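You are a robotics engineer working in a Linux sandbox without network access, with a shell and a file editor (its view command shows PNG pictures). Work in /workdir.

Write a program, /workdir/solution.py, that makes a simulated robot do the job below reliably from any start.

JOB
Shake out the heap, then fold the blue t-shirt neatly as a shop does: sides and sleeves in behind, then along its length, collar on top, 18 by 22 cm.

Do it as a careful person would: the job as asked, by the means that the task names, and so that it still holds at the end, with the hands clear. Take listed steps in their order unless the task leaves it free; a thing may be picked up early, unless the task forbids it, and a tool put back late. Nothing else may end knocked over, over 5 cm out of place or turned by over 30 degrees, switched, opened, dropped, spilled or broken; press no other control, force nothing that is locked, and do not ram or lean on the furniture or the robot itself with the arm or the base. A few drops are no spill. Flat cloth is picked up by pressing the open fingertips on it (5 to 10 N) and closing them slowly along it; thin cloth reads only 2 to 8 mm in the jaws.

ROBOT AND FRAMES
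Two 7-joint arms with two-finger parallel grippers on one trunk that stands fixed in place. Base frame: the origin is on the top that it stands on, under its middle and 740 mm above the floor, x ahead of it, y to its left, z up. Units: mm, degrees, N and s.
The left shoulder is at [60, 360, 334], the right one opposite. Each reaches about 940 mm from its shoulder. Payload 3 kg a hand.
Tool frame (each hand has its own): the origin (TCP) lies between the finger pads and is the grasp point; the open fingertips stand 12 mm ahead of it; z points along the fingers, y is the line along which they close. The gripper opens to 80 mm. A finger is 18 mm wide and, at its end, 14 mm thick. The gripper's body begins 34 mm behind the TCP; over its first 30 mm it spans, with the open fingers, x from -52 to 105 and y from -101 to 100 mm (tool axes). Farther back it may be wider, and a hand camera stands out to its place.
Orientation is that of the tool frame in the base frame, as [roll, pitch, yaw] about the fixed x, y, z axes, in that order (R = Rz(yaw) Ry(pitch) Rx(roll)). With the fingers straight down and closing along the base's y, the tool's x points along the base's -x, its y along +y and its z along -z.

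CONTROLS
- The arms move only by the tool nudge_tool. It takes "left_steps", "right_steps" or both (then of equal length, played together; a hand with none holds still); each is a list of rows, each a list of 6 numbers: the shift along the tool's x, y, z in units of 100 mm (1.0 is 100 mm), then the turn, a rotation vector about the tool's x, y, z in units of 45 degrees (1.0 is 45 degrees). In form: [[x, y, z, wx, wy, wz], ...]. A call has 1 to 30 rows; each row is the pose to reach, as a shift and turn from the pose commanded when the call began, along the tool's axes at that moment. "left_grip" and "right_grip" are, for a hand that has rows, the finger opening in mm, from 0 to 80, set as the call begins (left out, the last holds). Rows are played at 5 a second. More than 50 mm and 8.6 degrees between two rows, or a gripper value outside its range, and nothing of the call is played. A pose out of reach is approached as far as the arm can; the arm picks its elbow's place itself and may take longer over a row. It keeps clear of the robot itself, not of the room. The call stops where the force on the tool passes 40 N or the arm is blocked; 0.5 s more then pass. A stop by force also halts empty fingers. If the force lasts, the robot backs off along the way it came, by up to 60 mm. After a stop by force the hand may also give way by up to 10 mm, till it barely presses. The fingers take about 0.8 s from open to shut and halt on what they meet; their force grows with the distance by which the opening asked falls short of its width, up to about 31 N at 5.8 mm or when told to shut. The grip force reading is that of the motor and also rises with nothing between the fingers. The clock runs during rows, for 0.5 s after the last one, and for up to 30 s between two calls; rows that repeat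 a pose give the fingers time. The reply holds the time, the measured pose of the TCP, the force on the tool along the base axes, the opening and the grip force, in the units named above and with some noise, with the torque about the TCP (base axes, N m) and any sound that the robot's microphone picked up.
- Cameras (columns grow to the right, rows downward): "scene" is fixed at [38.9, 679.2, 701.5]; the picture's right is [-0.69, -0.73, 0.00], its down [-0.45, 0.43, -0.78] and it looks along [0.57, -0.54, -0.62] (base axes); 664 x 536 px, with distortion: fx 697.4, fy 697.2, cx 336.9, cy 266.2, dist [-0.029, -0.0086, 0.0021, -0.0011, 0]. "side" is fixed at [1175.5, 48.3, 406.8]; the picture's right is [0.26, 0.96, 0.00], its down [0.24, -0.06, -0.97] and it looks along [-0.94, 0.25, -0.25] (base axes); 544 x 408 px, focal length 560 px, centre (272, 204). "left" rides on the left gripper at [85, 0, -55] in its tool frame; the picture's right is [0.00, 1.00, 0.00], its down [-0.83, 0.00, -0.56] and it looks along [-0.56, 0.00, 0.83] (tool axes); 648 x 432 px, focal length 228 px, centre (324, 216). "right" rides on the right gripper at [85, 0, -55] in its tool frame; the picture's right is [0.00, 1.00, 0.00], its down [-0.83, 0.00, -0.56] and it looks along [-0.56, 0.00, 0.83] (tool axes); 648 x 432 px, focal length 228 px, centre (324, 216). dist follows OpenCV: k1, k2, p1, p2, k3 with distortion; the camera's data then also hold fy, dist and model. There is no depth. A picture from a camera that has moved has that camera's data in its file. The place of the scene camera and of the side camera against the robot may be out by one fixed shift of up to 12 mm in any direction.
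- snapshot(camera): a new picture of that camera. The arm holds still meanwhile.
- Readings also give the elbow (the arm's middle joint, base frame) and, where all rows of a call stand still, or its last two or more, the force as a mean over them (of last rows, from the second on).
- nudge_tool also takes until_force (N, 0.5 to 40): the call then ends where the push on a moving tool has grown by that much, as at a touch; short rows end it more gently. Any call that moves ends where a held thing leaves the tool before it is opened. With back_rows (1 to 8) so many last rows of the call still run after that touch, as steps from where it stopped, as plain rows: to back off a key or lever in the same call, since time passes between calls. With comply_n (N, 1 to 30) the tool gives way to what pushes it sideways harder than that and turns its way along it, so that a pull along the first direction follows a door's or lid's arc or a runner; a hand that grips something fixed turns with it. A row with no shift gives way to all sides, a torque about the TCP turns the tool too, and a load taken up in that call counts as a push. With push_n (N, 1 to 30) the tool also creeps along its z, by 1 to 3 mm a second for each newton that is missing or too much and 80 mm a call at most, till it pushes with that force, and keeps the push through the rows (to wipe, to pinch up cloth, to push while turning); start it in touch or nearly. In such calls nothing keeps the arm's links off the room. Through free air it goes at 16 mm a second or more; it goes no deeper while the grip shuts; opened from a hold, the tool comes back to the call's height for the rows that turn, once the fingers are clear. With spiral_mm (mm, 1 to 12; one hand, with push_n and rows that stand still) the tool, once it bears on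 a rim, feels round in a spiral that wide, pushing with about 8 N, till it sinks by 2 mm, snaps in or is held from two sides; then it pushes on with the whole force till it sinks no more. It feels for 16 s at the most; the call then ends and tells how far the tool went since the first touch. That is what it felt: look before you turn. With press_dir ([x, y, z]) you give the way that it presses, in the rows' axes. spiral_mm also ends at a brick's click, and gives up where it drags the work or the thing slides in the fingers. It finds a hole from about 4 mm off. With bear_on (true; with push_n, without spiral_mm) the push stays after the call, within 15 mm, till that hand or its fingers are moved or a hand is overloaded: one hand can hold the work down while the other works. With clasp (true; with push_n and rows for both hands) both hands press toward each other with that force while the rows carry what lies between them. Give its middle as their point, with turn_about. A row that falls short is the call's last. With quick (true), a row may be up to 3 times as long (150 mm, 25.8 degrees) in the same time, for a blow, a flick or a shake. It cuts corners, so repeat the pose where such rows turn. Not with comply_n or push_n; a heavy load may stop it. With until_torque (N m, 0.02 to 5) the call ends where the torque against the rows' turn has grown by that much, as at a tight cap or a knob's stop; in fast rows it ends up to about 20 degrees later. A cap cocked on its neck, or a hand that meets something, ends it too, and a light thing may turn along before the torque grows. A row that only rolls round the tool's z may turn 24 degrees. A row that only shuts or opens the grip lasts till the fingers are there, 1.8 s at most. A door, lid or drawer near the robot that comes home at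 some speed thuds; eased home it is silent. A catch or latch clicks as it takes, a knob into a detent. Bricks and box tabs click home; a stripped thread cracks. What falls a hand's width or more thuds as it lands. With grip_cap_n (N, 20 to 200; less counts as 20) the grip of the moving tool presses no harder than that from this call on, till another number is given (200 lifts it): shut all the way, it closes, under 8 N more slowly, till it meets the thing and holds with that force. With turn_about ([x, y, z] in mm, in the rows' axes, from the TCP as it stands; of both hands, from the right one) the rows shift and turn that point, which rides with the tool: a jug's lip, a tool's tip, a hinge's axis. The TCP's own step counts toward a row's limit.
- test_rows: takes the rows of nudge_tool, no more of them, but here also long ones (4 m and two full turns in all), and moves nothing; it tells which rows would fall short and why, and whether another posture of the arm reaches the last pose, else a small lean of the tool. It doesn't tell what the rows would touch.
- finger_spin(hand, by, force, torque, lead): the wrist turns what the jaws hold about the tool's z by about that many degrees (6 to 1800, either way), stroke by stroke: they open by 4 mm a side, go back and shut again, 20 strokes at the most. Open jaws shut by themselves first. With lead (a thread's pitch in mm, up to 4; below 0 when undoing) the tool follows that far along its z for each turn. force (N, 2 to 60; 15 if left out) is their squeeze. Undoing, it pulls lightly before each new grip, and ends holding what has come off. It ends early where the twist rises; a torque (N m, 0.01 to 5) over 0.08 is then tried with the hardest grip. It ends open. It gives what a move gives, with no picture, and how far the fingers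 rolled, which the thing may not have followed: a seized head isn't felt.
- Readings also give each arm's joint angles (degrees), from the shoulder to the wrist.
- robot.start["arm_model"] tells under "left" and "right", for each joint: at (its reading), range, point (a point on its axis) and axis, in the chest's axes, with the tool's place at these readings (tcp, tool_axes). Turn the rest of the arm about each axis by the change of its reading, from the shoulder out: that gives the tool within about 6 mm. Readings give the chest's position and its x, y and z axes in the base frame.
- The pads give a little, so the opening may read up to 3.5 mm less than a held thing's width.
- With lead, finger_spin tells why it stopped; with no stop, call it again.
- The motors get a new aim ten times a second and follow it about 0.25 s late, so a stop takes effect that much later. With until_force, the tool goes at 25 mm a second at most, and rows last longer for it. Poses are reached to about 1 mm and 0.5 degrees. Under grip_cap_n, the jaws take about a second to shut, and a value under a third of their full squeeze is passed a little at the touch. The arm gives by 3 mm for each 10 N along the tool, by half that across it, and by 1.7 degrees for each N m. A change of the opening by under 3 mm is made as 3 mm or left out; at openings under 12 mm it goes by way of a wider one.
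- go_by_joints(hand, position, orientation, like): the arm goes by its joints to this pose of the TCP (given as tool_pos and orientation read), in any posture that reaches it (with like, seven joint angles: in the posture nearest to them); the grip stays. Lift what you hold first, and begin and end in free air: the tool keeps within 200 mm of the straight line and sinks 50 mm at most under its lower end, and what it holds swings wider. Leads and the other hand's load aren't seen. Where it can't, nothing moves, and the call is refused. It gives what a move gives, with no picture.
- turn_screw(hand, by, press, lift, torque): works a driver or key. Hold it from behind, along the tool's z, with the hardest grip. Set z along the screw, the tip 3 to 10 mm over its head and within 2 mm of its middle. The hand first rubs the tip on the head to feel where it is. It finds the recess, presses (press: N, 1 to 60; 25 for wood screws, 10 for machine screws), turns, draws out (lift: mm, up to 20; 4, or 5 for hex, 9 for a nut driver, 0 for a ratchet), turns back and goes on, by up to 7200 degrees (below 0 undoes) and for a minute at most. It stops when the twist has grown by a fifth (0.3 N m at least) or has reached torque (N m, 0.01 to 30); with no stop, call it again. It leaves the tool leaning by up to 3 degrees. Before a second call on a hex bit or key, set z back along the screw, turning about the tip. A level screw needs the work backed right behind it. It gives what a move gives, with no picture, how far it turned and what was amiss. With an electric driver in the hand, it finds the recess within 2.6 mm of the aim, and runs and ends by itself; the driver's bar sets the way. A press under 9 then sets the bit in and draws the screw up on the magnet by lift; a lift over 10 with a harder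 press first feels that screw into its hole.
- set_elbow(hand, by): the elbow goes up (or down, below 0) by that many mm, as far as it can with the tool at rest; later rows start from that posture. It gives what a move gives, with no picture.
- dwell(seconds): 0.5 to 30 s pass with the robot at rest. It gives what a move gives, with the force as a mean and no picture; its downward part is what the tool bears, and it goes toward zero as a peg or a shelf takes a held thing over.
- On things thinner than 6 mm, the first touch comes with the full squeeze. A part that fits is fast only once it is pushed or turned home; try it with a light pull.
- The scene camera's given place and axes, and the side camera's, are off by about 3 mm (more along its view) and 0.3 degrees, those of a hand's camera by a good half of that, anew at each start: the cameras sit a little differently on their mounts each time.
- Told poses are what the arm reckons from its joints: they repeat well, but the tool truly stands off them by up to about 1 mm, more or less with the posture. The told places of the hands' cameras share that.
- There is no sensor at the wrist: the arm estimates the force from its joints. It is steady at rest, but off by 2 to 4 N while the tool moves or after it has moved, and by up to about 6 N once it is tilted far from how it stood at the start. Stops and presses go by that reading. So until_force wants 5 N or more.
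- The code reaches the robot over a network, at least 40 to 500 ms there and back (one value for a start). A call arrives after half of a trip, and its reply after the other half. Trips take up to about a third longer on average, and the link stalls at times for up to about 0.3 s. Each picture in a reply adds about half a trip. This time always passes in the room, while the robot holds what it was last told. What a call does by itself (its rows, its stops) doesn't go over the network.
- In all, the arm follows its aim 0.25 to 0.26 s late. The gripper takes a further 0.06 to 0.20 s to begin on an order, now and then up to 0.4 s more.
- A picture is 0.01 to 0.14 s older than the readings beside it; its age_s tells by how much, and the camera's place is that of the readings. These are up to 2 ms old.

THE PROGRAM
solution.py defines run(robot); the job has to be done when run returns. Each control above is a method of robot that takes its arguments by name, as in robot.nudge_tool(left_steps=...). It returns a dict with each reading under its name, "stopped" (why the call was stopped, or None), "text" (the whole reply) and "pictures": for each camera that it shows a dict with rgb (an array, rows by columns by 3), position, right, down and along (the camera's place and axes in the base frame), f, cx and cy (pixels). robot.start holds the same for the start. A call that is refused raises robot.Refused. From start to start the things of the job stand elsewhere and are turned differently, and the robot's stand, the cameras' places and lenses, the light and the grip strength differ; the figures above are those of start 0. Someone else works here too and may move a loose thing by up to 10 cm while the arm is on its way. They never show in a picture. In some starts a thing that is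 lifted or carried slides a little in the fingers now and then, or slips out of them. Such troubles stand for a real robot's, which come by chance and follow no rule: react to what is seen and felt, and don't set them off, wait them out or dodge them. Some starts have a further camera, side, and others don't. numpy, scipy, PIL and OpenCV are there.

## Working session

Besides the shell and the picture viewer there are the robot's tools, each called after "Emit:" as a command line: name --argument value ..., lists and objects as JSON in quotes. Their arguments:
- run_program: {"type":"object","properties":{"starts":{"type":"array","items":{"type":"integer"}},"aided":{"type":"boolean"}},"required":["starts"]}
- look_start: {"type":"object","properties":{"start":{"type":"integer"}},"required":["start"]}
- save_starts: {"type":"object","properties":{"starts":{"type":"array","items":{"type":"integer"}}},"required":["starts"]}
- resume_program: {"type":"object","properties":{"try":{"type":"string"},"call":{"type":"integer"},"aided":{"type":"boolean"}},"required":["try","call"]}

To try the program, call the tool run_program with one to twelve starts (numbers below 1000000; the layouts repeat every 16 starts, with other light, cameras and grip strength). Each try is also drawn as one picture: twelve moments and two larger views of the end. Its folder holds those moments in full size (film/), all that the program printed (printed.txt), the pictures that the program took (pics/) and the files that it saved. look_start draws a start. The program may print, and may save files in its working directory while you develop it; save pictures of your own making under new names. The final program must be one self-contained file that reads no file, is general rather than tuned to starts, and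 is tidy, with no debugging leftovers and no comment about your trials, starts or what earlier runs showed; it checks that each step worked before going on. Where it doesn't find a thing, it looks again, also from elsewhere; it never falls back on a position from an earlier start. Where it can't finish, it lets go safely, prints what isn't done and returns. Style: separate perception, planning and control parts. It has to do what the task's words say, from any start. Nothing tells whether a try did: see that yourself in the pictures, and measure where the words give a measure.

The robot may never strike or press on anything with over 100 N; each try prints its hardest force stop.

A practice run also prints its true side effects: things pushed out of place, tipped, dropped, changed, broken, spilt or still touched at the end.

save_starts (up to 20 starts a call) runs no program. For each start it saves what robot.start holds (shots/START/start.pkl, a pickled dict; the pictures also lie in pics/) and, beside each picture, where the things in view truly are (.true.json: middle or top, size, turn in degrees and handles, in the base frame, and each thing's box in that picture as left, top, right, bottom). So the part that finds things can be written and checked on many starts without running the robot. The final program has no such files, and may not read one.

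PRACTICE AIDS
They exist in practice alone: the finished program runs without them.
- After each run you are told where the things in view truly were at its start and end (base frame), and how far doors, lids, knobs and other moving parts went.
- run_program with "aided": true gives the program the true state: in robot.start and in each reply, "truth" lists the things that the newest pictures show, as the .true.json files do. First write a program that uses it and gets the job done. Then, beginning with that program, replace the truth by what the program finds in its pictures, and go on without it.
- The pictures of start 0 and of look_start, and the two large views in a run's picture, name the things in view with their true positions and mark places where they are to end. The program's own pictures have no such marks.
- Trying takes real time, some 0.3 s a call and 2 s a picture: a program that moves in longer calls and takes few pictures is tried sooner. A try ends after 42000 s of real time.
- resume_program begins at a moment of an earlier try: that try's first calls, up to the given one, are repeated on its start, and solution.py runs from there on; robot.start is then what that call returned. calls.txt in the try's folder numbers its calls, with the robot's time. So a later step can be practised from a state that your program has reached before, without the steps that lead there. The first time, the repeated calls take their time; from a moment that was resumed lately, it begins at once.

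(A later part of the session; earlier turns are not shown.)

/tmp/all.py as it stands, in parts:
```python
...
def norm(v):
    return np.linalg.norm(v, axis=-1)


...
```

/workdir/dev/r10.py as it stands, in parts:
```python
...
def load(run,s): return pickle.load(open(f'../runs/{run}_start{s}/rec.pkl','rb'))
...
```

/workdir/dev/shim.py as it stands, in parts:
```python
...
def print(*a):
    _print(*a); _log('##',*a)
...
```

View /workdir/v/a.png

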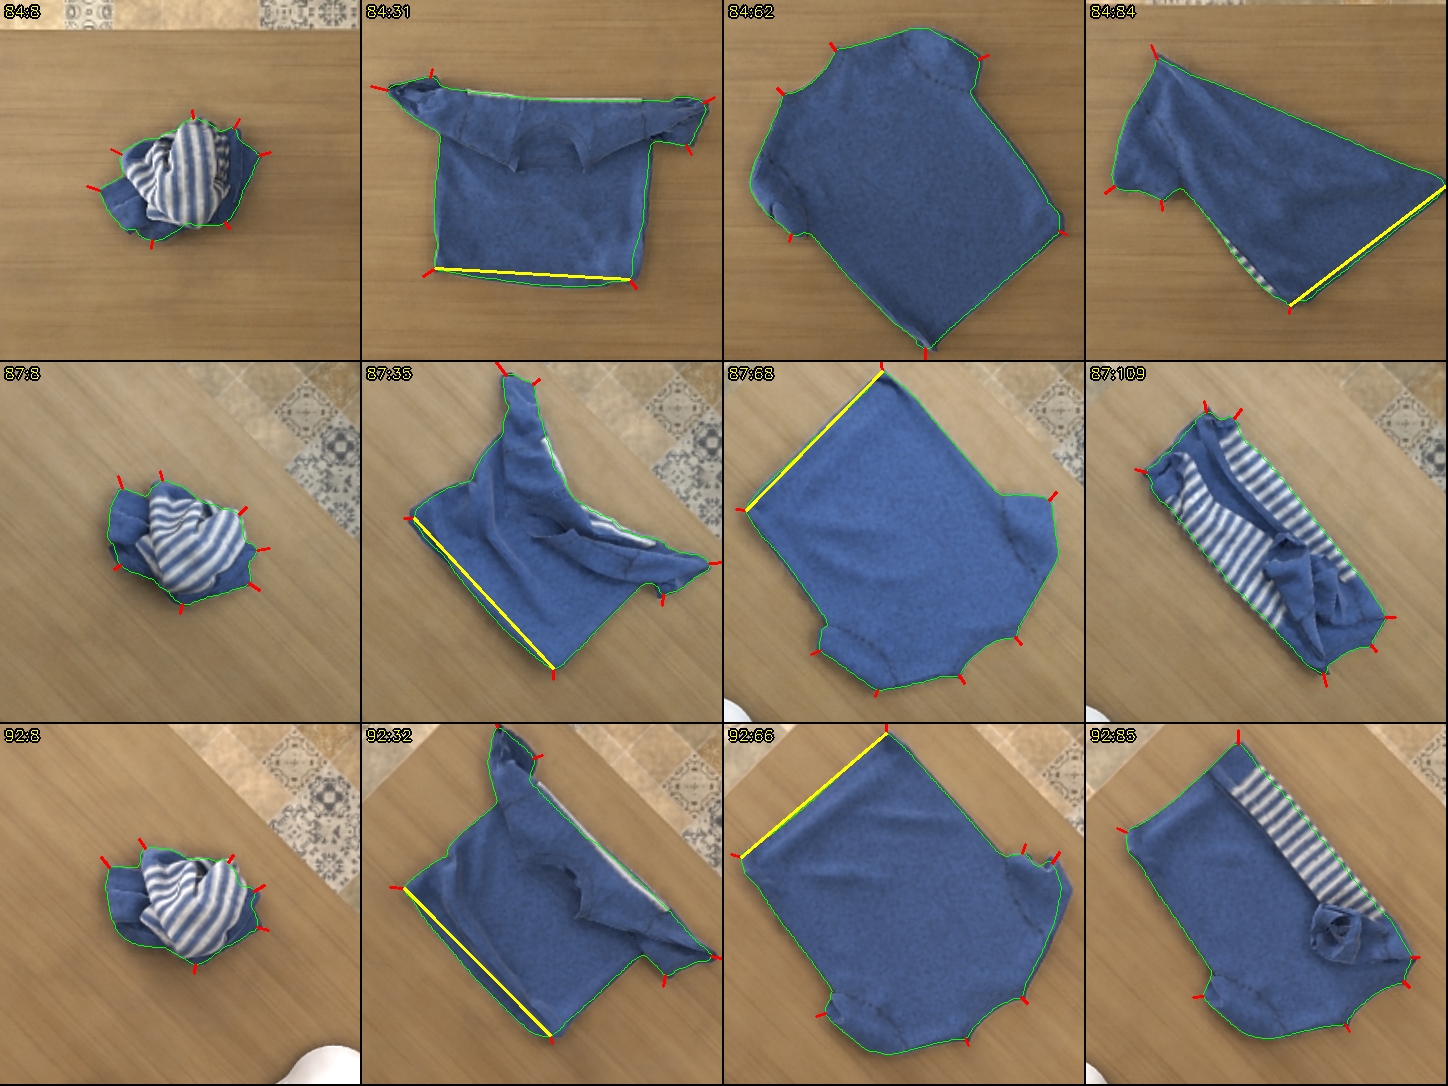

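```bash
cd /workdir/dev; cat > lastfold.py <<'E'
import sys,re,ast,numpy as np
for d in sys.argv[1:]:
    L=open(f'../runs/{d}/log.txt').read().split('## Folding the collar end over')
    prev=[l for l in L[0].splitlines() if '|' in l][-1]
    m=re.search(r'\| (\[\[.*\]\]) (\[.*?\]) (\S+) (\S+)',prev); c=np.array(ast.literal_eval(m.group(1)),float); n=np.array(ast.literal_eval(m.group(2)),float)
    o=c[:2].mean(0)[:2]; a=n[:2]-o; a/=np.linalg.norm(a); b=np.array([-a[1],a[0]]); H=np.degrees(np.arctan2(a[1],a[0]))
    print('==',d,'hem',o,'heading %d'%H)
    for l in L[1].splitlines():
        if l.startswith('##'): print('   ',l[:90]); continue
        m=re.search(r'^(\d+) t\S+ w\d+ (.*?) L(\[.*?\]) F(\[.*?\]) g(\S+) R(\[.*?\]) F(\[.*?\]) g(\S+) (.*?)\| (\[\[.*\]\]) (\[.*?\])',l)
        if not m: continue
        P=[np.array(ast.literal_eval(m.group(k))) for k in (3,6)]
        if P[0][2]>140: continue
        f=lambda p:'(%d,%d,%d)'%((p[:2]-o)@a,(p[:2]-o)@b,p[2])
        g=lambda p:f(p)+' y%d t%d r%d'%((p[3]-H+180)%360-180,p[4],p[5])
        c=np.array(ast.literal_eval(m.group(10))); n=np.array(ast.literal_eval(m.group(11)))
        print('  ',m.group(1),re.sub(r'r\w*=\S+','',m.group(2)).replace('  ',' '),g(P[0]),'g'+m.group(5),g(P[1]),'g'+m.group(8),m.group(9)[:40],'| tips',f(c[2]),f(c[3]),'neck',f(n))
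E
python lastfold.py 013_start{82,80,86,94,92,81,87} | grep -v "l=4 push\|lgrip=40"
```

```text
== 013_start82 hem [520.5 272.5] heading -137
   110 l=5 lg  (409,-89,27) y105 t0 r0 g40.3 (409,62,27) y90 t-24 r0 g40.3    | tips (313,8,23) (308,-44,16) neck (422,0,2)
   112 l=1 push_n=8.0 lg  (410,-89,21) y105 t0 r0 g12.4 (409,58,18) y90 t-24 r0 g10.2    | tips (321,9,23) (314,-42,16) neck (424,3,2)
   113 l=1 lg  (409,-89,20) y105 t0 r0 g0.0 (408,57,18) y90 t-24 r0 g3.4    | tips (326,9,23) (318,-43,16) neck (427,6,2)
   114 l=3 lg (401,-89,27) y105 t0 r0 g40.0 (409,58,18) y90 t-24 r0 g3.4    | tips (327,10,23) (319,-44,16) neck (428,6,2)
   116 l=1 push_n=8.0 lg (401,-89,21) y105 t0 r0 g12.1 (409,58,18) y90 t-24 r0 g3.4    | tips (327,10,23) (321,-44,16) neck (430,6,2)
   117 l=1 lg (401,-89,21) y105 t0 r0 g3.7 (409,58,18) y90 t-24 r0 g3.4    | tips (327,10,23) (323,-43,15) neck (427,3,3)
   118 l=22  (52,-95,66) y90 t0 r0 g3.4 (52,80,63) y89 t-22 r12 g3.4    | tips (77,59,8) (56,-36,18) neck (61,20,43)
   119 l=2  (44,-97,42) y89 t0 r0 g3.4 (43,79,42) y90 t-20 r18 g3.4    | tips (77,58,8) (56,-35,15) neck (55,19,29)
   120 l=1 lg  (43,-96,42) y90 t0 r0 g16.4 (43,79,41) y90 t-20 r18 g16.4    | tips (77,57,8) (56,-35,18) neck (57,18,33)
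   121 l=7 lg  (-36,-96,43) y90 t0 r0 g32.5 (-37,78,42) y90 t-20 r18 g32.2    | tips (76,57,9) (56,-35,19) neck (-20,11,5)
    ## The folded shirt measures 174 by 223 mm
    ## The shirt is folded
== 013_start80 hem [ 255.5 -204. ] heading 43
   96 l=5 lg  (402,68,27) y-89 t12 r0 g39.6 (401,-66,27) y-89 t-24 r0 g40.1    | tips (307,1,24) (333,-39,22) neck (415,0,2)
   98 l=1 push_n=8.0 lg  (403,66,17) y-89 t12 r0 g12.0 (403,-62,18) y-89 t-24 r0 g11.5    | tips (319,1,25) (347,-39,21) neck (423,3,3)
   99 l=1 lg  (403,65,18) y-89 t12 r0 g3.8 (403,-61,18) y-89 t-24 r0 g2.9    | tips (322,1,25) (351,-38,22) neck (422,3,2)
   100 l=22  (42,83,77) y-89 t12 r0 g3.6 (40,-91,75) y-89 t-22 r-9 g2.9    | tips (82,58,13) (120,-101,8) neck (44,-3,56)
   101 l=2  (29,82,43) y-89 t12 r0 g3.6 (29,-92,42) y-89 t-20 r-18 g2.9    | tips (79,56,13) (120,-102,8) neck (32,-4,24)
   102 l=1 lg  (29,82,43) y-89 t12 r0 g15.6 (29,-92,42) y-89 t-20 r-18 g15.8    | tips (72,52,12) (120,-102,8) neck (22,-33,47)
   103 l=8 lg  (-62,86,40) y-89 t12 r0 g55.7 (-62,-92,41) y-90 t-20 r-18 g55.7    | tips (72,52,12) (120,-102,8) neck (-8,-34,26)
    ## The folded shirt measures 190 by 232 mm
    ## Not right yet: not square
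    ## The shirt is not folded as asked: not square
== 013_start86 hem [539.5 243.5] heading -134
   96 l=5 lg  (398,-95,26) y89 t0 r0 g40.0 (400,66,27) y-90 t0 r0 g40.0    | tips (334,25,25) (290,-56,21) neck (415,0,2)
   98 l=1 push_n=8.0 lg  (396,-93,16) y89 t0 r0 g12.4 (399,65,17) y-91 t0 r0 g12.2    | tips (344,24,23) (302,-59,21) neck (420,5,3)
   99 l=1 lg  (396,-93,16) y89 t0 r0 g2.5 (399,66,17) y-90 t0 r0 g3.9    | tips (348,23,24) (307,-60,20) neck (418,7,3)
   100 l=22  (42,-90,62) y89 t0 r0 g1.8 (46,87,63) y-91 t0 r-12 g3.5    | tips (132,88,11) (88,-100,7) neck (51,38,52)
   101 l=1  (33,-89,42) y89 t0 r0 g1.8 (37,85,43) y-90 t0 r-18 g3.5    | tips (130,88,12) (88,-100,7) neck (35,39,29)
   102 l=1 lg  (33,-89,42) y89 t0 r0 g15.9 (37,87,42) y-90 t0 r-18 g15.4    | tips (131,87,11) (88,-101,7) neck (34,42,25)
   103 l=8 lg  (-57,-87,42) y89 t0 r0 g55.9 (-53,87,41) y-91 t0 r-18 g55.4    | tips (128,89,12) (88,-101,7) neck (7,33,19)
    ## The folded shirt measures 200 by 204 mm
    ## Not right yet: wrong width
    ## The shirt is not folded as asked: wrong width
== 013_start94 hem [554.5 229.5] heading -135
   94 l=5 lg  (399,-75,26) y88 t12 r0 g40.0 (400,66,26) y88 t-24 r0 g39.7    | tips (312,40,23) (324,-16,37) neck (412,0,2)
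   96 l=1 push_n=8.0 lg  (399,-73,18) y88 t12 r0 g2.6 (398,62,18) y88 t-24 r0 g2.6    | tips (329,39,23) (336,-20,37) neck (420,-7,2)
   97 l=22  (42,-93,75) y88 t0 r0 g2.6 (46,79,74) y88 t-22 r9 g2.2    | tips (64,68,17) (103,-101,1) neck (53,-11,58)
   98 l=2  (30,-92,42) y88 t0 r0 g2.6 (32,81,43) y88 t-20 r18 g2.2    | tips (64,65,12) (103,-99,1) neck (40,-10,27)
   99 l=1 lg  (30,-93,42) y88 t0 r0 g15.7 (33,83,42) y88 t-20 r18 g16.3    | tips (66,65,13) (93,-99,1) neck (39,26,48)
   100 l=7 lg  (-51,-92,42) y88 t0 r0 g31.7 (-47,82,42) y88 t-20 r18 g32.3    | tips (66,65,14) (93,-99,1) neck (28,27,47)
    ## The folded shirt measures 195 by 214 mm
    ## Not right yet: not square
    ## The shirt is not folded as asked: not square
== 013_start92 hem [551.5 161.5] heading -143
   93 l=5 lg  (410,-63,27) y92 t12 r0 g39.9 (404,81,27) y92 t-24 r0 g39.9    | tips (303,42,14) (269,-8,24) neck (420,0,2)
   95 l=1 push_n=8.0 lg  (410,-59,17) y92 t12 r0 g3.6 (404,76,18) y92 t-24 r0 g3.4    | tips (319,40,14) (285,-9,24) neck (422,5,6)
   96 l=22  (51,-88,62) y91 t0 r0 g3.4 (46,83,63) y92 t-24 r0 g3.4    | tips (110,43,16) (185,-49,11) neck (54,-7,48)
   97 l=1  (45,-91,40) y91 t0 r0 g0.0 (39,87,42) y92 t-24 r0 g3.4 STOP stopped in row 1 (left hand): the h | tips (110,43,16) (183,-50,14) neck (35,18,37)
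   98 l=1  (45,-90,42) y91 t0 r0 g0.0 (39,85,42) y92 t-24 r0 g3.4    | tips (110,43,16) (183,-50,14) neck (33,17,36)
   99 l=1 lg  (45,-90,42) y92 t0 r0 g16.0 (39,85,42) y92 t-24 r0 g16.2    | tips (110,42,17) (183,-50,13) neck (39,17,38)
   100 l=8 lg  (-47,-94,42) y92 t0 r0 g56.1 (-54,82,42) y91 t-24 r-1 g56.3    | tips (110,44,17) (183,-50,13) neck (31,11,36)
    ## Setback: the cloth slipped out of the fingers
    ## The folded shirt measures 177 by 199 mm
    ## The shirt is folded
== 013_start81 hem [ 576.5 -158.5] heading 133
   95 l=5 lg  (409,-70,27) y92 t0 r0 g40.3 (405,74,26) y-88 t12 r0 g40.0    | tips (334,19,18) (322,64,24) neck (422,0,2)
   97 l=1 push_n=8.0 lg  (408,-69,17) y92 t0 r0 g11.5 (406,72,16) y-88 t12 r0 g12.2    | tips (345,18,18) (331,62,25) neck (428,1,7)
   98 l=1 lg  (409,-68,17) y92 t0 r0 g4.2 (405,71,16) y-88 t12 r0 g4.8    | tips (348,19,18) (334,62,25) neck (422,2,11)
   99 l=22  (53,-95,73) y91 t0 r9 g3.8 (49,78,75) y-88 t12 r0 g4.5    | tips (97,86,7) (139,-93,16) neck (53,-6,67)
   100 l=2  (41,-95,42) y91 t0 r18 g3.8 (37,78,42) y-88 t12 r0 g4.5    | tips (95,86,7) (137,-94,17) neck (41,-7,35)
   101 l=1 lg  (41,-96,41) y91 t0 r18 g15.7 (37,79,42) y-88 t12 r0 g15.7    | tips (95,86,7) (138,-94,16) neck (32,-16,44)
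   102 l=7 lg  (-1,-97,42) y91 t0 r18 g31.7 (-20,78,42) y-88 t12 r0 g31.7    | tips (95,86,7) (138,-94,16) neck (0,-20,4)
   103 l=4 lg  (-1,-97,42) y91 t0 r18 g31.7 (-20,78,42) y-88 t12 r0 g31.7    | tips (95,86,7) (138,-94,16) neck (-1,-19,4)
   104 l=4 lg  (-2,-98,42) y91 t0 r18 g31.7 (-19,77,42) y-88 t12 r0 g31.7    | tips (95,86,7) (138,-94,16) neck (0,-20,4)
   105 l=4 lg  (-2,-99,43) y91 t0 r19 g31.7 (-19,77,42) y-88 t12 r0 g31.7    | tips (95,86,7) (138,-94,16) neck (0,-20,4)
   106 l=4 lg  (-2,-99,43) y91 t0 r19 g31.7 (-19,78,42) y-88 t12 r0 g31.7    | tips (95,86,7) (138,-94,16) neck (0,-20,4)
   107 l=4 lg  (-2,-99,43) y91 t0 r19 g31.7 (-19,78,42) y-88 t12 r0 g31.7    | tips (95,86,7) (138,-94,16) neck (0,-20,4)
    ## Setback: an arm fell short of its aim
    ## The folded shirt measures 195 by 223 mm
    ## The shirt is folded
== 013_start87 hem [519.  180.5] heading -145
   105 l=5 lg  (379,-35,26) y95 t12 r0 g40.0 (369,86,27) y95 t-24 r0 g40.3    | tips (267,28,22) (211,-12,22) neck (387,0,2)
   107 l=1 push_n=8.0 lg  (378,-33,18) y94 t12 r0 g12.2 (369,82,18) y95 t-24 r0 g9.6    | tips (278,29,22) (223,-12,22) neck (395,5,2)
   108 l=1 lg  (378,-33,18) y94 t12 r0 g4.2 (369,82,18) y94 t-24 r0 g3.9    | tips (281,29,22) (226,-13,22) neck (392,3,10)
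   109 l=22  (36,-92,64) y95 t0 r0 g3.6 (21,79,64) y95 t-24 r0 g3.4    | tips (42,15,14) (163,-38,24) neck (32,-25,59)
   110 l=1  (27,-95,42) y95 t0 r0 g3.6 (13,79,43) y95 t-24 r0 g3.4    | tips (42,15,13) (160,-38,25) neck (22,-20,41)
   111 l=1 lg  (28,-95,41) y94 t0 r0 g15.6 (14,82,42) y95 t-24 r0 g16.4    | tips (42,15,16) (161,-36,23) neck (1,7,37)
   112 l=8 lg  (-63,-102,41) y95 t0 r0 g55.6 (-78,73,42) y95 t-24 r0 g56.4    | tips (42,15,17) (160,-37,23) neck (2,7,4)
    ## The folded shirt measures 171 by 206 mm
    ## The shirt is folded
```

```bash
cd /workdir/runs; grep -B1 "passed its limit" 013*/log.txt | cut -d'|' -f1 | sed 's/STOP stopped in row//; s/the force on the tool passed its limit//' | cut -c1-260; python - <<'E'
import pickle,glob,re
import numpy as np
for d in sorted(glob.glob('013*')):
    rec=pickle.load(open(d+'/rec.pkl','rb')); out=[]
    for n,k,r in rec:
        if n=='nudge_tool' and (k.get('left_grip')==0 or k.get('right_grip')==0):
            out.append('/'.join(str(r[h+'_finger_gap']) for h in ('left','right') if k.get(h+'_grip')==0))
    print(d,*out)
for n,k,r in pickle.load(open('013_start80/rec.pkl','rb')):
    if r.get('stopped') and 'limit' in r['stopped']: print(r['text'][:700])
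E
```

```text
013_start80/log.txt-78 t146.3 w70658 l=4 r=4 push_n=8.0 L[620,-87,15,43,0,0] F[-1,-1,2] g40.1 R[344,-290,16,43,-12,0] F[-1,0,0] g39.6   
013_start80/log.txt:79 t148.3 w70707 l=1 r=1 push_n=8.0 lgrip=12 rgrip=12 L[621,-87,15,43,0,0] F[-1,-1,1] g12.0 R[344,-290,17,43,-12,0] F[-1,1,0] g11.8  1 (right hand):  at 52 N (the readings are from after the stop); the commanded pose is now the measured one
--
013_start81/log.txt-15 t26.8 w68659 l=4 r=4 push_n=8.0 L[396,474,18,-97,0,0] F[1,-2,0] g40.0 R[493,277,14,116,0,0] F[-1,-1,5] g40.0   
013_start81/log.txt:16 t28.9 w68736 l=1 r=1 push_n=8.0 lgrip=12 rgrip=12 L[396,475,14,-97,0,0] F[0,0,4] g10.6 R[494,278,15,116,0,0] F[-1,2,0] g13.1  1 (left hand):  at 50 N (the readings are from after the stop); the commanded pose is now the measured one  
--
013_start83/log.txt-137 t171.6 w71325 l=4 r=4 push_n=8.0 L[286,147,18,2,-24,0] F[1,-2,2] g39.9 R[295,-128,16,182,12,0] F[0,0,2] g40.2   
013_start83/log.txt:138 t173.8 w71382 l=1 r=1 push_n=8.0 lgrip=0 rgrip=0 L[286,146,17,1,-24,0] F[2,-3,2] g3.8 R[295,-127,16,182,12,0] F[-1,0,7] g2.8  1 (right hand):  at 47 N (the readings are from after the stop); the commanded pose is now the measured one  
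--
013_start86/log.txt-16 t28.9 w68727 l=1 r=1 push_n=8.0 lgrip=12 rgrip=12 L[340,110,14,-133,0,0] F[-1,2,8] g11.0 R[291,-101,17,80,0,0] F[1,0,3] g11.7   
013_start86/log.txt:17 t33.0 w68879 l=1 r=1 lgrip=0 rgrip=0 L[341,110,14,-133,0,0] F[-2,-2,2] g3.9 R[291,-101,17,80,0,0] F[1,0,3] g2.1  1 (left hand):  at 49 N (the readings are from after the stop); the commanded pose is now the measured one  
--
013_start86/log.txt-43 t68.9 w69474 l=4 r=4 push_n=8.0 L[240,9,16,-50,12,0] F[-1,0,1] g40.0 R[448,187,16,130,12,0] F[1,2,4] g39.8   
013_start86/log.txt:44 t70.6 w69515 l=1 r=1 push_n=8.0 lgrip=12 rgrip=12 L[241,8,16,-50,12,0] F[0,0,0] g12.0 R[448,188,16,129,12,0] F[-2,0,2] g11.0  1 (left hand):  at 48 N (the readings are from after the stop); the commanded pose is now the measured one  
--
013_start89/log.txt-15 t31.8 w68617 l=4 r=4 push_n=8.0 L[250,108,22,-93,-12,0] F[0,-1,1] g40.0 R[360,-78,14,122,0,0] F[1,0,2] g40.0   
013_start89/log.txt:16 t35.3 w68752 l=1 r=1 push_n=8.0 lgrip=0 rgrip=0 L[251,109,16,-93,-12,0] F[-2,-2,6] g3.1 R[360,-77,14,122,0,0] F[-2,0,6] g4.0  1 (right hand):  at 50 N (the readings are from after the stop); the commanded pose is now the measured one  
013_start80 3.6/3.6 3.6/2.9 4.1/3.8 3.8/4.1 3.8/2.9
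013_start81 2.2/3.8 4.8/3.8 3.8/3.2 4.5/3.8 4.2/4.8
013_start82 3.4/3.7 3.4/2.8 1.6/3.7 3.4/3.4 0.0/3.4 3.7
013_start83 3.5/1.8 3.8/3.1 3.8/3.8 3.8/2.4 3.1/3.1 3.8/2.8
013_start84 4.0/2.2 2.9/3.6 4.3/2.5 4.0/3.2 3.2/2.2 4.3/2.2 2.9/1.8
013_start86 3.9/2.1 3.9/3.9 4.6/3.5 4.1/3.0 2.5/3.9
013_start87 3.1/1.8 4.2/3.6 3.4/3.1 4.4/4.4 4.2/3.9
013_start88 0.9/2.7 2.3 3.2/3.6 0.0/4.2 1.7 3.6/4.6 4.6/4.0 4.8/1.7
013_start89 3.1/4.0 2.8/3.4 0.0/3.4 3.7 0.0/3.4 2.5 3.4/3.4 3.4/2.8
013_start92 4.2/2.1 2.9/4.8 3.1/3.6 2.9/4.2 3.6/3.4
013_start93 2.4/4.0 2.4/2.4 3.2/2.0 3.2/2.4
013_start94 3.8/1.6 2.9/4.5 3.5/3.5 2.9/2.9 2.6/2.6
clock: 148.3
left_tool_pos: [620.8, -87.4, 14.9]
left_orientation: [179.7, 0.0, -137.2]
left_ft_force: [-1.4, -0.9, 1.3]
left_ft_torque: [-0.03, -0.07, 0.14]
left_finger_gap: 12.0
left_gripper_force: 0.3
left_joint angles: [20.1, 59.0, 23.8, 80.1, -28.3, 47.2, 95.9]
left_elbow: [339.2, 222.1, 431.9]
right_tool_pos: [344.1, -290.5, 17.3]
right_orientation: [179.6, -11.7, -137.1]
right_ft_force: [-0.6, 0.8, -0.4]
right_ft_torque: [-0.19, 0.18, -0.18]
right_finger_gap: 11.8
right_gripper_force: 0.2
right_joint angles: [17.5, 14.4, -5.3, 164.5, -20.7, 12.2, -10.0]
right_elbow: [212.8, -320.1, 620.0]
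left joints allow a turn about the tool's z of: [320.0, -50.0]
right joints allow a turn about th
```

```bash
cd /workdir/dev; cat fake2.py | head -120; sed -n 1,200p p4_plan.py | grep -n "^def \|^class " 
```

```text
"""kinematic stand-in with synthetic pictures"""
import sys,pickle,json,time,glob
import numpy as np,cv2
from scipy.spatial.transform import Rotation as Ro
sys.path.insert(0,'/tmp'); import all as A
from viz import load,grid,label
rng=np.random.default_rng(0)
NOISE=[cv2.GaussianBlur(rng.normal(size=(1500,1500)).astype('f4'),(0,0),s) for s in (2,3)]; NOISE=[n/n.std() for n in NOISE]
G=A.GRID
def poly(frame,pts):
    m=np.zeros(G.shape[:2],np.uint8); q=(frame.to_base(pts)-G[0,0])/2
    cv2.fillPoly(m,[np.round(q[:,::-1]).astype(np.int32)],1); return m>0
def sym(p): return [(u,v) for u,v in p]+[(u,-v) for u,v in p[::-1]]
class Fake:
    class Refused(Exception): pass
    def __init__(s,n,flip=False):
        s.start=pickle.load(open(f'/workdir/shots/{n}/start.pkl','rb')); s.st={k:v for k,v in s.start.items() if k!='pictures'}
        tabs=pickle.load(open('/workdir/dev/tabs.pkl','rb')); o,a,l,h=tabs.get(n,tabs[5]); h=h.copy()
        if n==8: l=np.array([-1400,-1400]);h=np.array([530,1400]);a=np.array([1.,0])
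        s.table=A.Table(A.Frame(o,a),l-10,h+10)
        T=json.load(open(f'/workdir/shots/{n}/pics/000_scene.true.json'))['things'][0]
        s.tips=np.array(T['own_corners'][2:],float)[:,:2]; s.heap(); s.stage=0; s.flip=flip; s.held={}; s.min=99; s.ims=[]
    def heap(s):
        d=s.tips[0]-s.tips[1]; L=np.linalg.norm(d)/2+12; fr=A.Frame(s.tips.mean(0),A.unit(d))
        s.top=poly(fr,sym([(-L,0),(-L+45,45),(-40,80),(40,80),(L-45,45),(L,0)]))*1; s.top[poly(fr,sym([(-55,55),(55,55)]))]=2; s.bot=s.top.copy()
    def nudge_tool(s,**a):
        path={}
        for i,h in enumerate(A.NAME):
            R=Ro.from_euler('xyz',s.st[h+'_orientation'],degrees=True); p=np.array(s.st[h+'_tool_pos'])
            if h+'_steps' in a:
                r=np.array(a[h+'_steps'],float); assert len(r)<=30
                if 0:
                    w=np.linalg.norm(np.array(s.w0[0])-s.w0[1]); r=r[:max(1,int((430-w)/2/np.linalg.norm(r[0,:3]*100)))]
                f=3 if a.get('quick') else 1; n=len(r)
                d=np.diff(np.vstack([np.zeros(6),r]),axis=0); assert np.linalg.norm(d[:,:3],axis=1).max()<=0.5*f, d
                Q=Ro.from_rotvec(np.vstack([np.zeros(3),r[:,3:]*45]),degrees=True); assert np.degrees((Q[:-1].inv()*Q[1:]).magnitude()).max()<=8.6*f
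                P=p+R.apply(r[:,:3]*100); RR=R*Q[1:]
                s.st[h+'_tool_pos']=P[-1].round(1).tolist(); s.st[h+'_orientation']=RR[-1].as_euler('xyz',degrees=True).tolist()
            else: P=p[None]; RR=Ro.concatenate([R])
            e=Ro.from_matrix(RR.as_matrix()@A.FINGERS_DOWN).as_euler('xyz',degrees=True)
            path[i]=np.column_stack([P,A.unwound(i,P,e[:,2]),-e[:,1],e[:,0]])
        sl=A.stance_slack(path[0],path[1])
        if sl.min()<0: k=sl.argmin(); print('     low slack',round(sl.min()),path[0][min(k,len(path[0])-1)].round(),path[1][min(k,len(path[1])-1)].round())
        s.w0=[s.st[h+'_tool_pos'] for h in A.NAME]
        rel={}
        for h in A.NAME:
            g=a.get(h+'_grip'); p=np.array(s.st[h+'_tool_pos'][:2])
            if g==0: s.st[h+'_finger_gap']=3.0*bool(A.sample(s.top,p)); s.held[h]=p
            elif g: 
                s.st[h+'_finger_gap']=g
                if h in s.held: rel[h]=(s.held.pop(h),p)
        if a.get('quick'): s.hang=np.mean(s.w0,0)[:2]
        if rel: s.released(rel)
        s.st['clock']+=0.2*n+0.7; s.st['stopped']=None
        return dict(s.st,pictures={})
    def set_elbow(s,**a): return dict(s.st)
    def test_rows(s,**a):
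        assert all(len(v)<=30 for v in a.values()); s.tests=getattr(s,'tests',0)+1
        return dict(text='every row is in reach',stopped=None)
    def released(s,rel):
        a=np.array([v[0] for v in rel.values()]); b=np.array([v[1] for v in rel.values()])
        if s.stage==0 and len(rel)==1:
            k=A.norm(s.tips-a[0]).argmin(); s.tips[k]+=b[0]-a[0]; s.heap()
        elif s.stage==0:
            u=A.unit(s.hang-b.mean(0)); fr=A.Frame(b.mean(0)+u*255,-u)
            s.top=poly(fr,sym([(0,153),(225,158),(245,200),(258,215),(270,150)]))*1
            if s.flip: s.top[poly(fr,sym([(35,153),(265,153)]))]=2
            s.fr=fr; s.stage=1
        elif s.stage==1:
            u=A.unit(s.hang-b.mean(0)); fr=A.Frame(b.mean(0)-u*15,u)
            same=np.sign(s.fr.from_base(a[0])[1])==np.sign(fr.from_base(b[0])[1]); assert same!=s.flip
            s.top=poly(fr,sym([(0,153),(260,160),(265,195),(340,205),(395,165),(435,50),(420,25)]))*1
            s.bot=s.top.copy(); s.bot[poly(fr,sym([(35,153),(385,153)]))]=2; s.stage=2
        else:
            d=A.unit((b-a).mean(0)); m=(a+b).mean(0)/2; k=(G-m)@d; M=G-2*k[...,None]*d
            t,bo=A.sample(s.top,M),A.sample(s.bot,M); keep=k>0
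            s.top,s.bot=np.where(keep,np.where(bo>0,bo,s.top),0),np.where(keep,np.where(s.bot>0,s.bot,t),0)
    def snapshot(s,camera):
        R=Ro.from_euler('xyz',s.st[camera+'_orientation'],degrees=True); pos=s.st[camera+'_tool_pos']+R.apply([85,0,-55])
        p=dict(position=pos,right=R.apply([0,1,0]),down=R.apply([-.829,0,-.559]),along=R.apply([-.559,0,.829]),f=228,cx=324,cy=216)
        c,r=np.meshgrid(np.arange(648),np.arange(432)); ray=p['along']+((c-324)/228)[...,None]*p['right']+((r-216)/228)[...,None]*p['down']
        hit=lambda z:(pos+ray*((z-pos[2])/np.minimum(ray[...,2],-.01))[...,None])[...,:2]
        tex=lambda k,q,sc:NOISE[k][(q[...,0]/sc).astype(int)%1500,(q[...,1]/sc).astype(int)%1500][...,None]
        q=hit(0); im=np.where((s.table.margin(q)>0)[...,None],np.array([170,135,90])*(1+.03*tex(0,q,2)),np.array([170,150,120])*(1+.15*tex(1,hit(-740),6)))
        q=hit(5); k=A.sample(s.top,q)*(q[...,0]>5); im[k>0]=(60,85,150); im[(k==2)&((q[...,0]+q[...,1]*.3)%20<9)]=(220,220,220)
        p['rgb']=np.clip(cv2.GaussianBlur(im,(0,0),.7)+rng.normal(size=im.shape)*1.5,0,255).astype(np.uint8)
        return dict(stopped=None,pictures={camera:p})
if __name__=='__main__':
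    for x in sys.argv[1:]:
        print('=====',x); f=Fake(int(x.rstrip('f')),x.endswith('f')); t=time.time(); A.run(f); print('  clock',round(f.st['clock']),'cpu',round(time.time()-t))
23:def look_stance(spot):
33:def survey_stance(x):
37:def arc(start, shift, end_height, freedom, wipe):
46:def side_track(frame, side, u, reach):
54:def side_tracks(shape, side):
68:def plan_side(tracks):
74:def length_track(frame, start, v):
81:def plan_length(shape):
89:def most_slack(plans):
93:def fold_plans(frame, variety=1):
100:def regrip_plans(frame):
107:class Place:
114:def find_places(table, footprint, next_steps):
136:class Pinch:
143:def lay_tracks(pinches, frame, width, drop, hang_height, closing, freedom):
166:def plan_lay(places, options):
178:def plan_hem_lay(hem, places):
189:def corner_pinch(corner):
193:def corner_pairs(sight, last_held):
```

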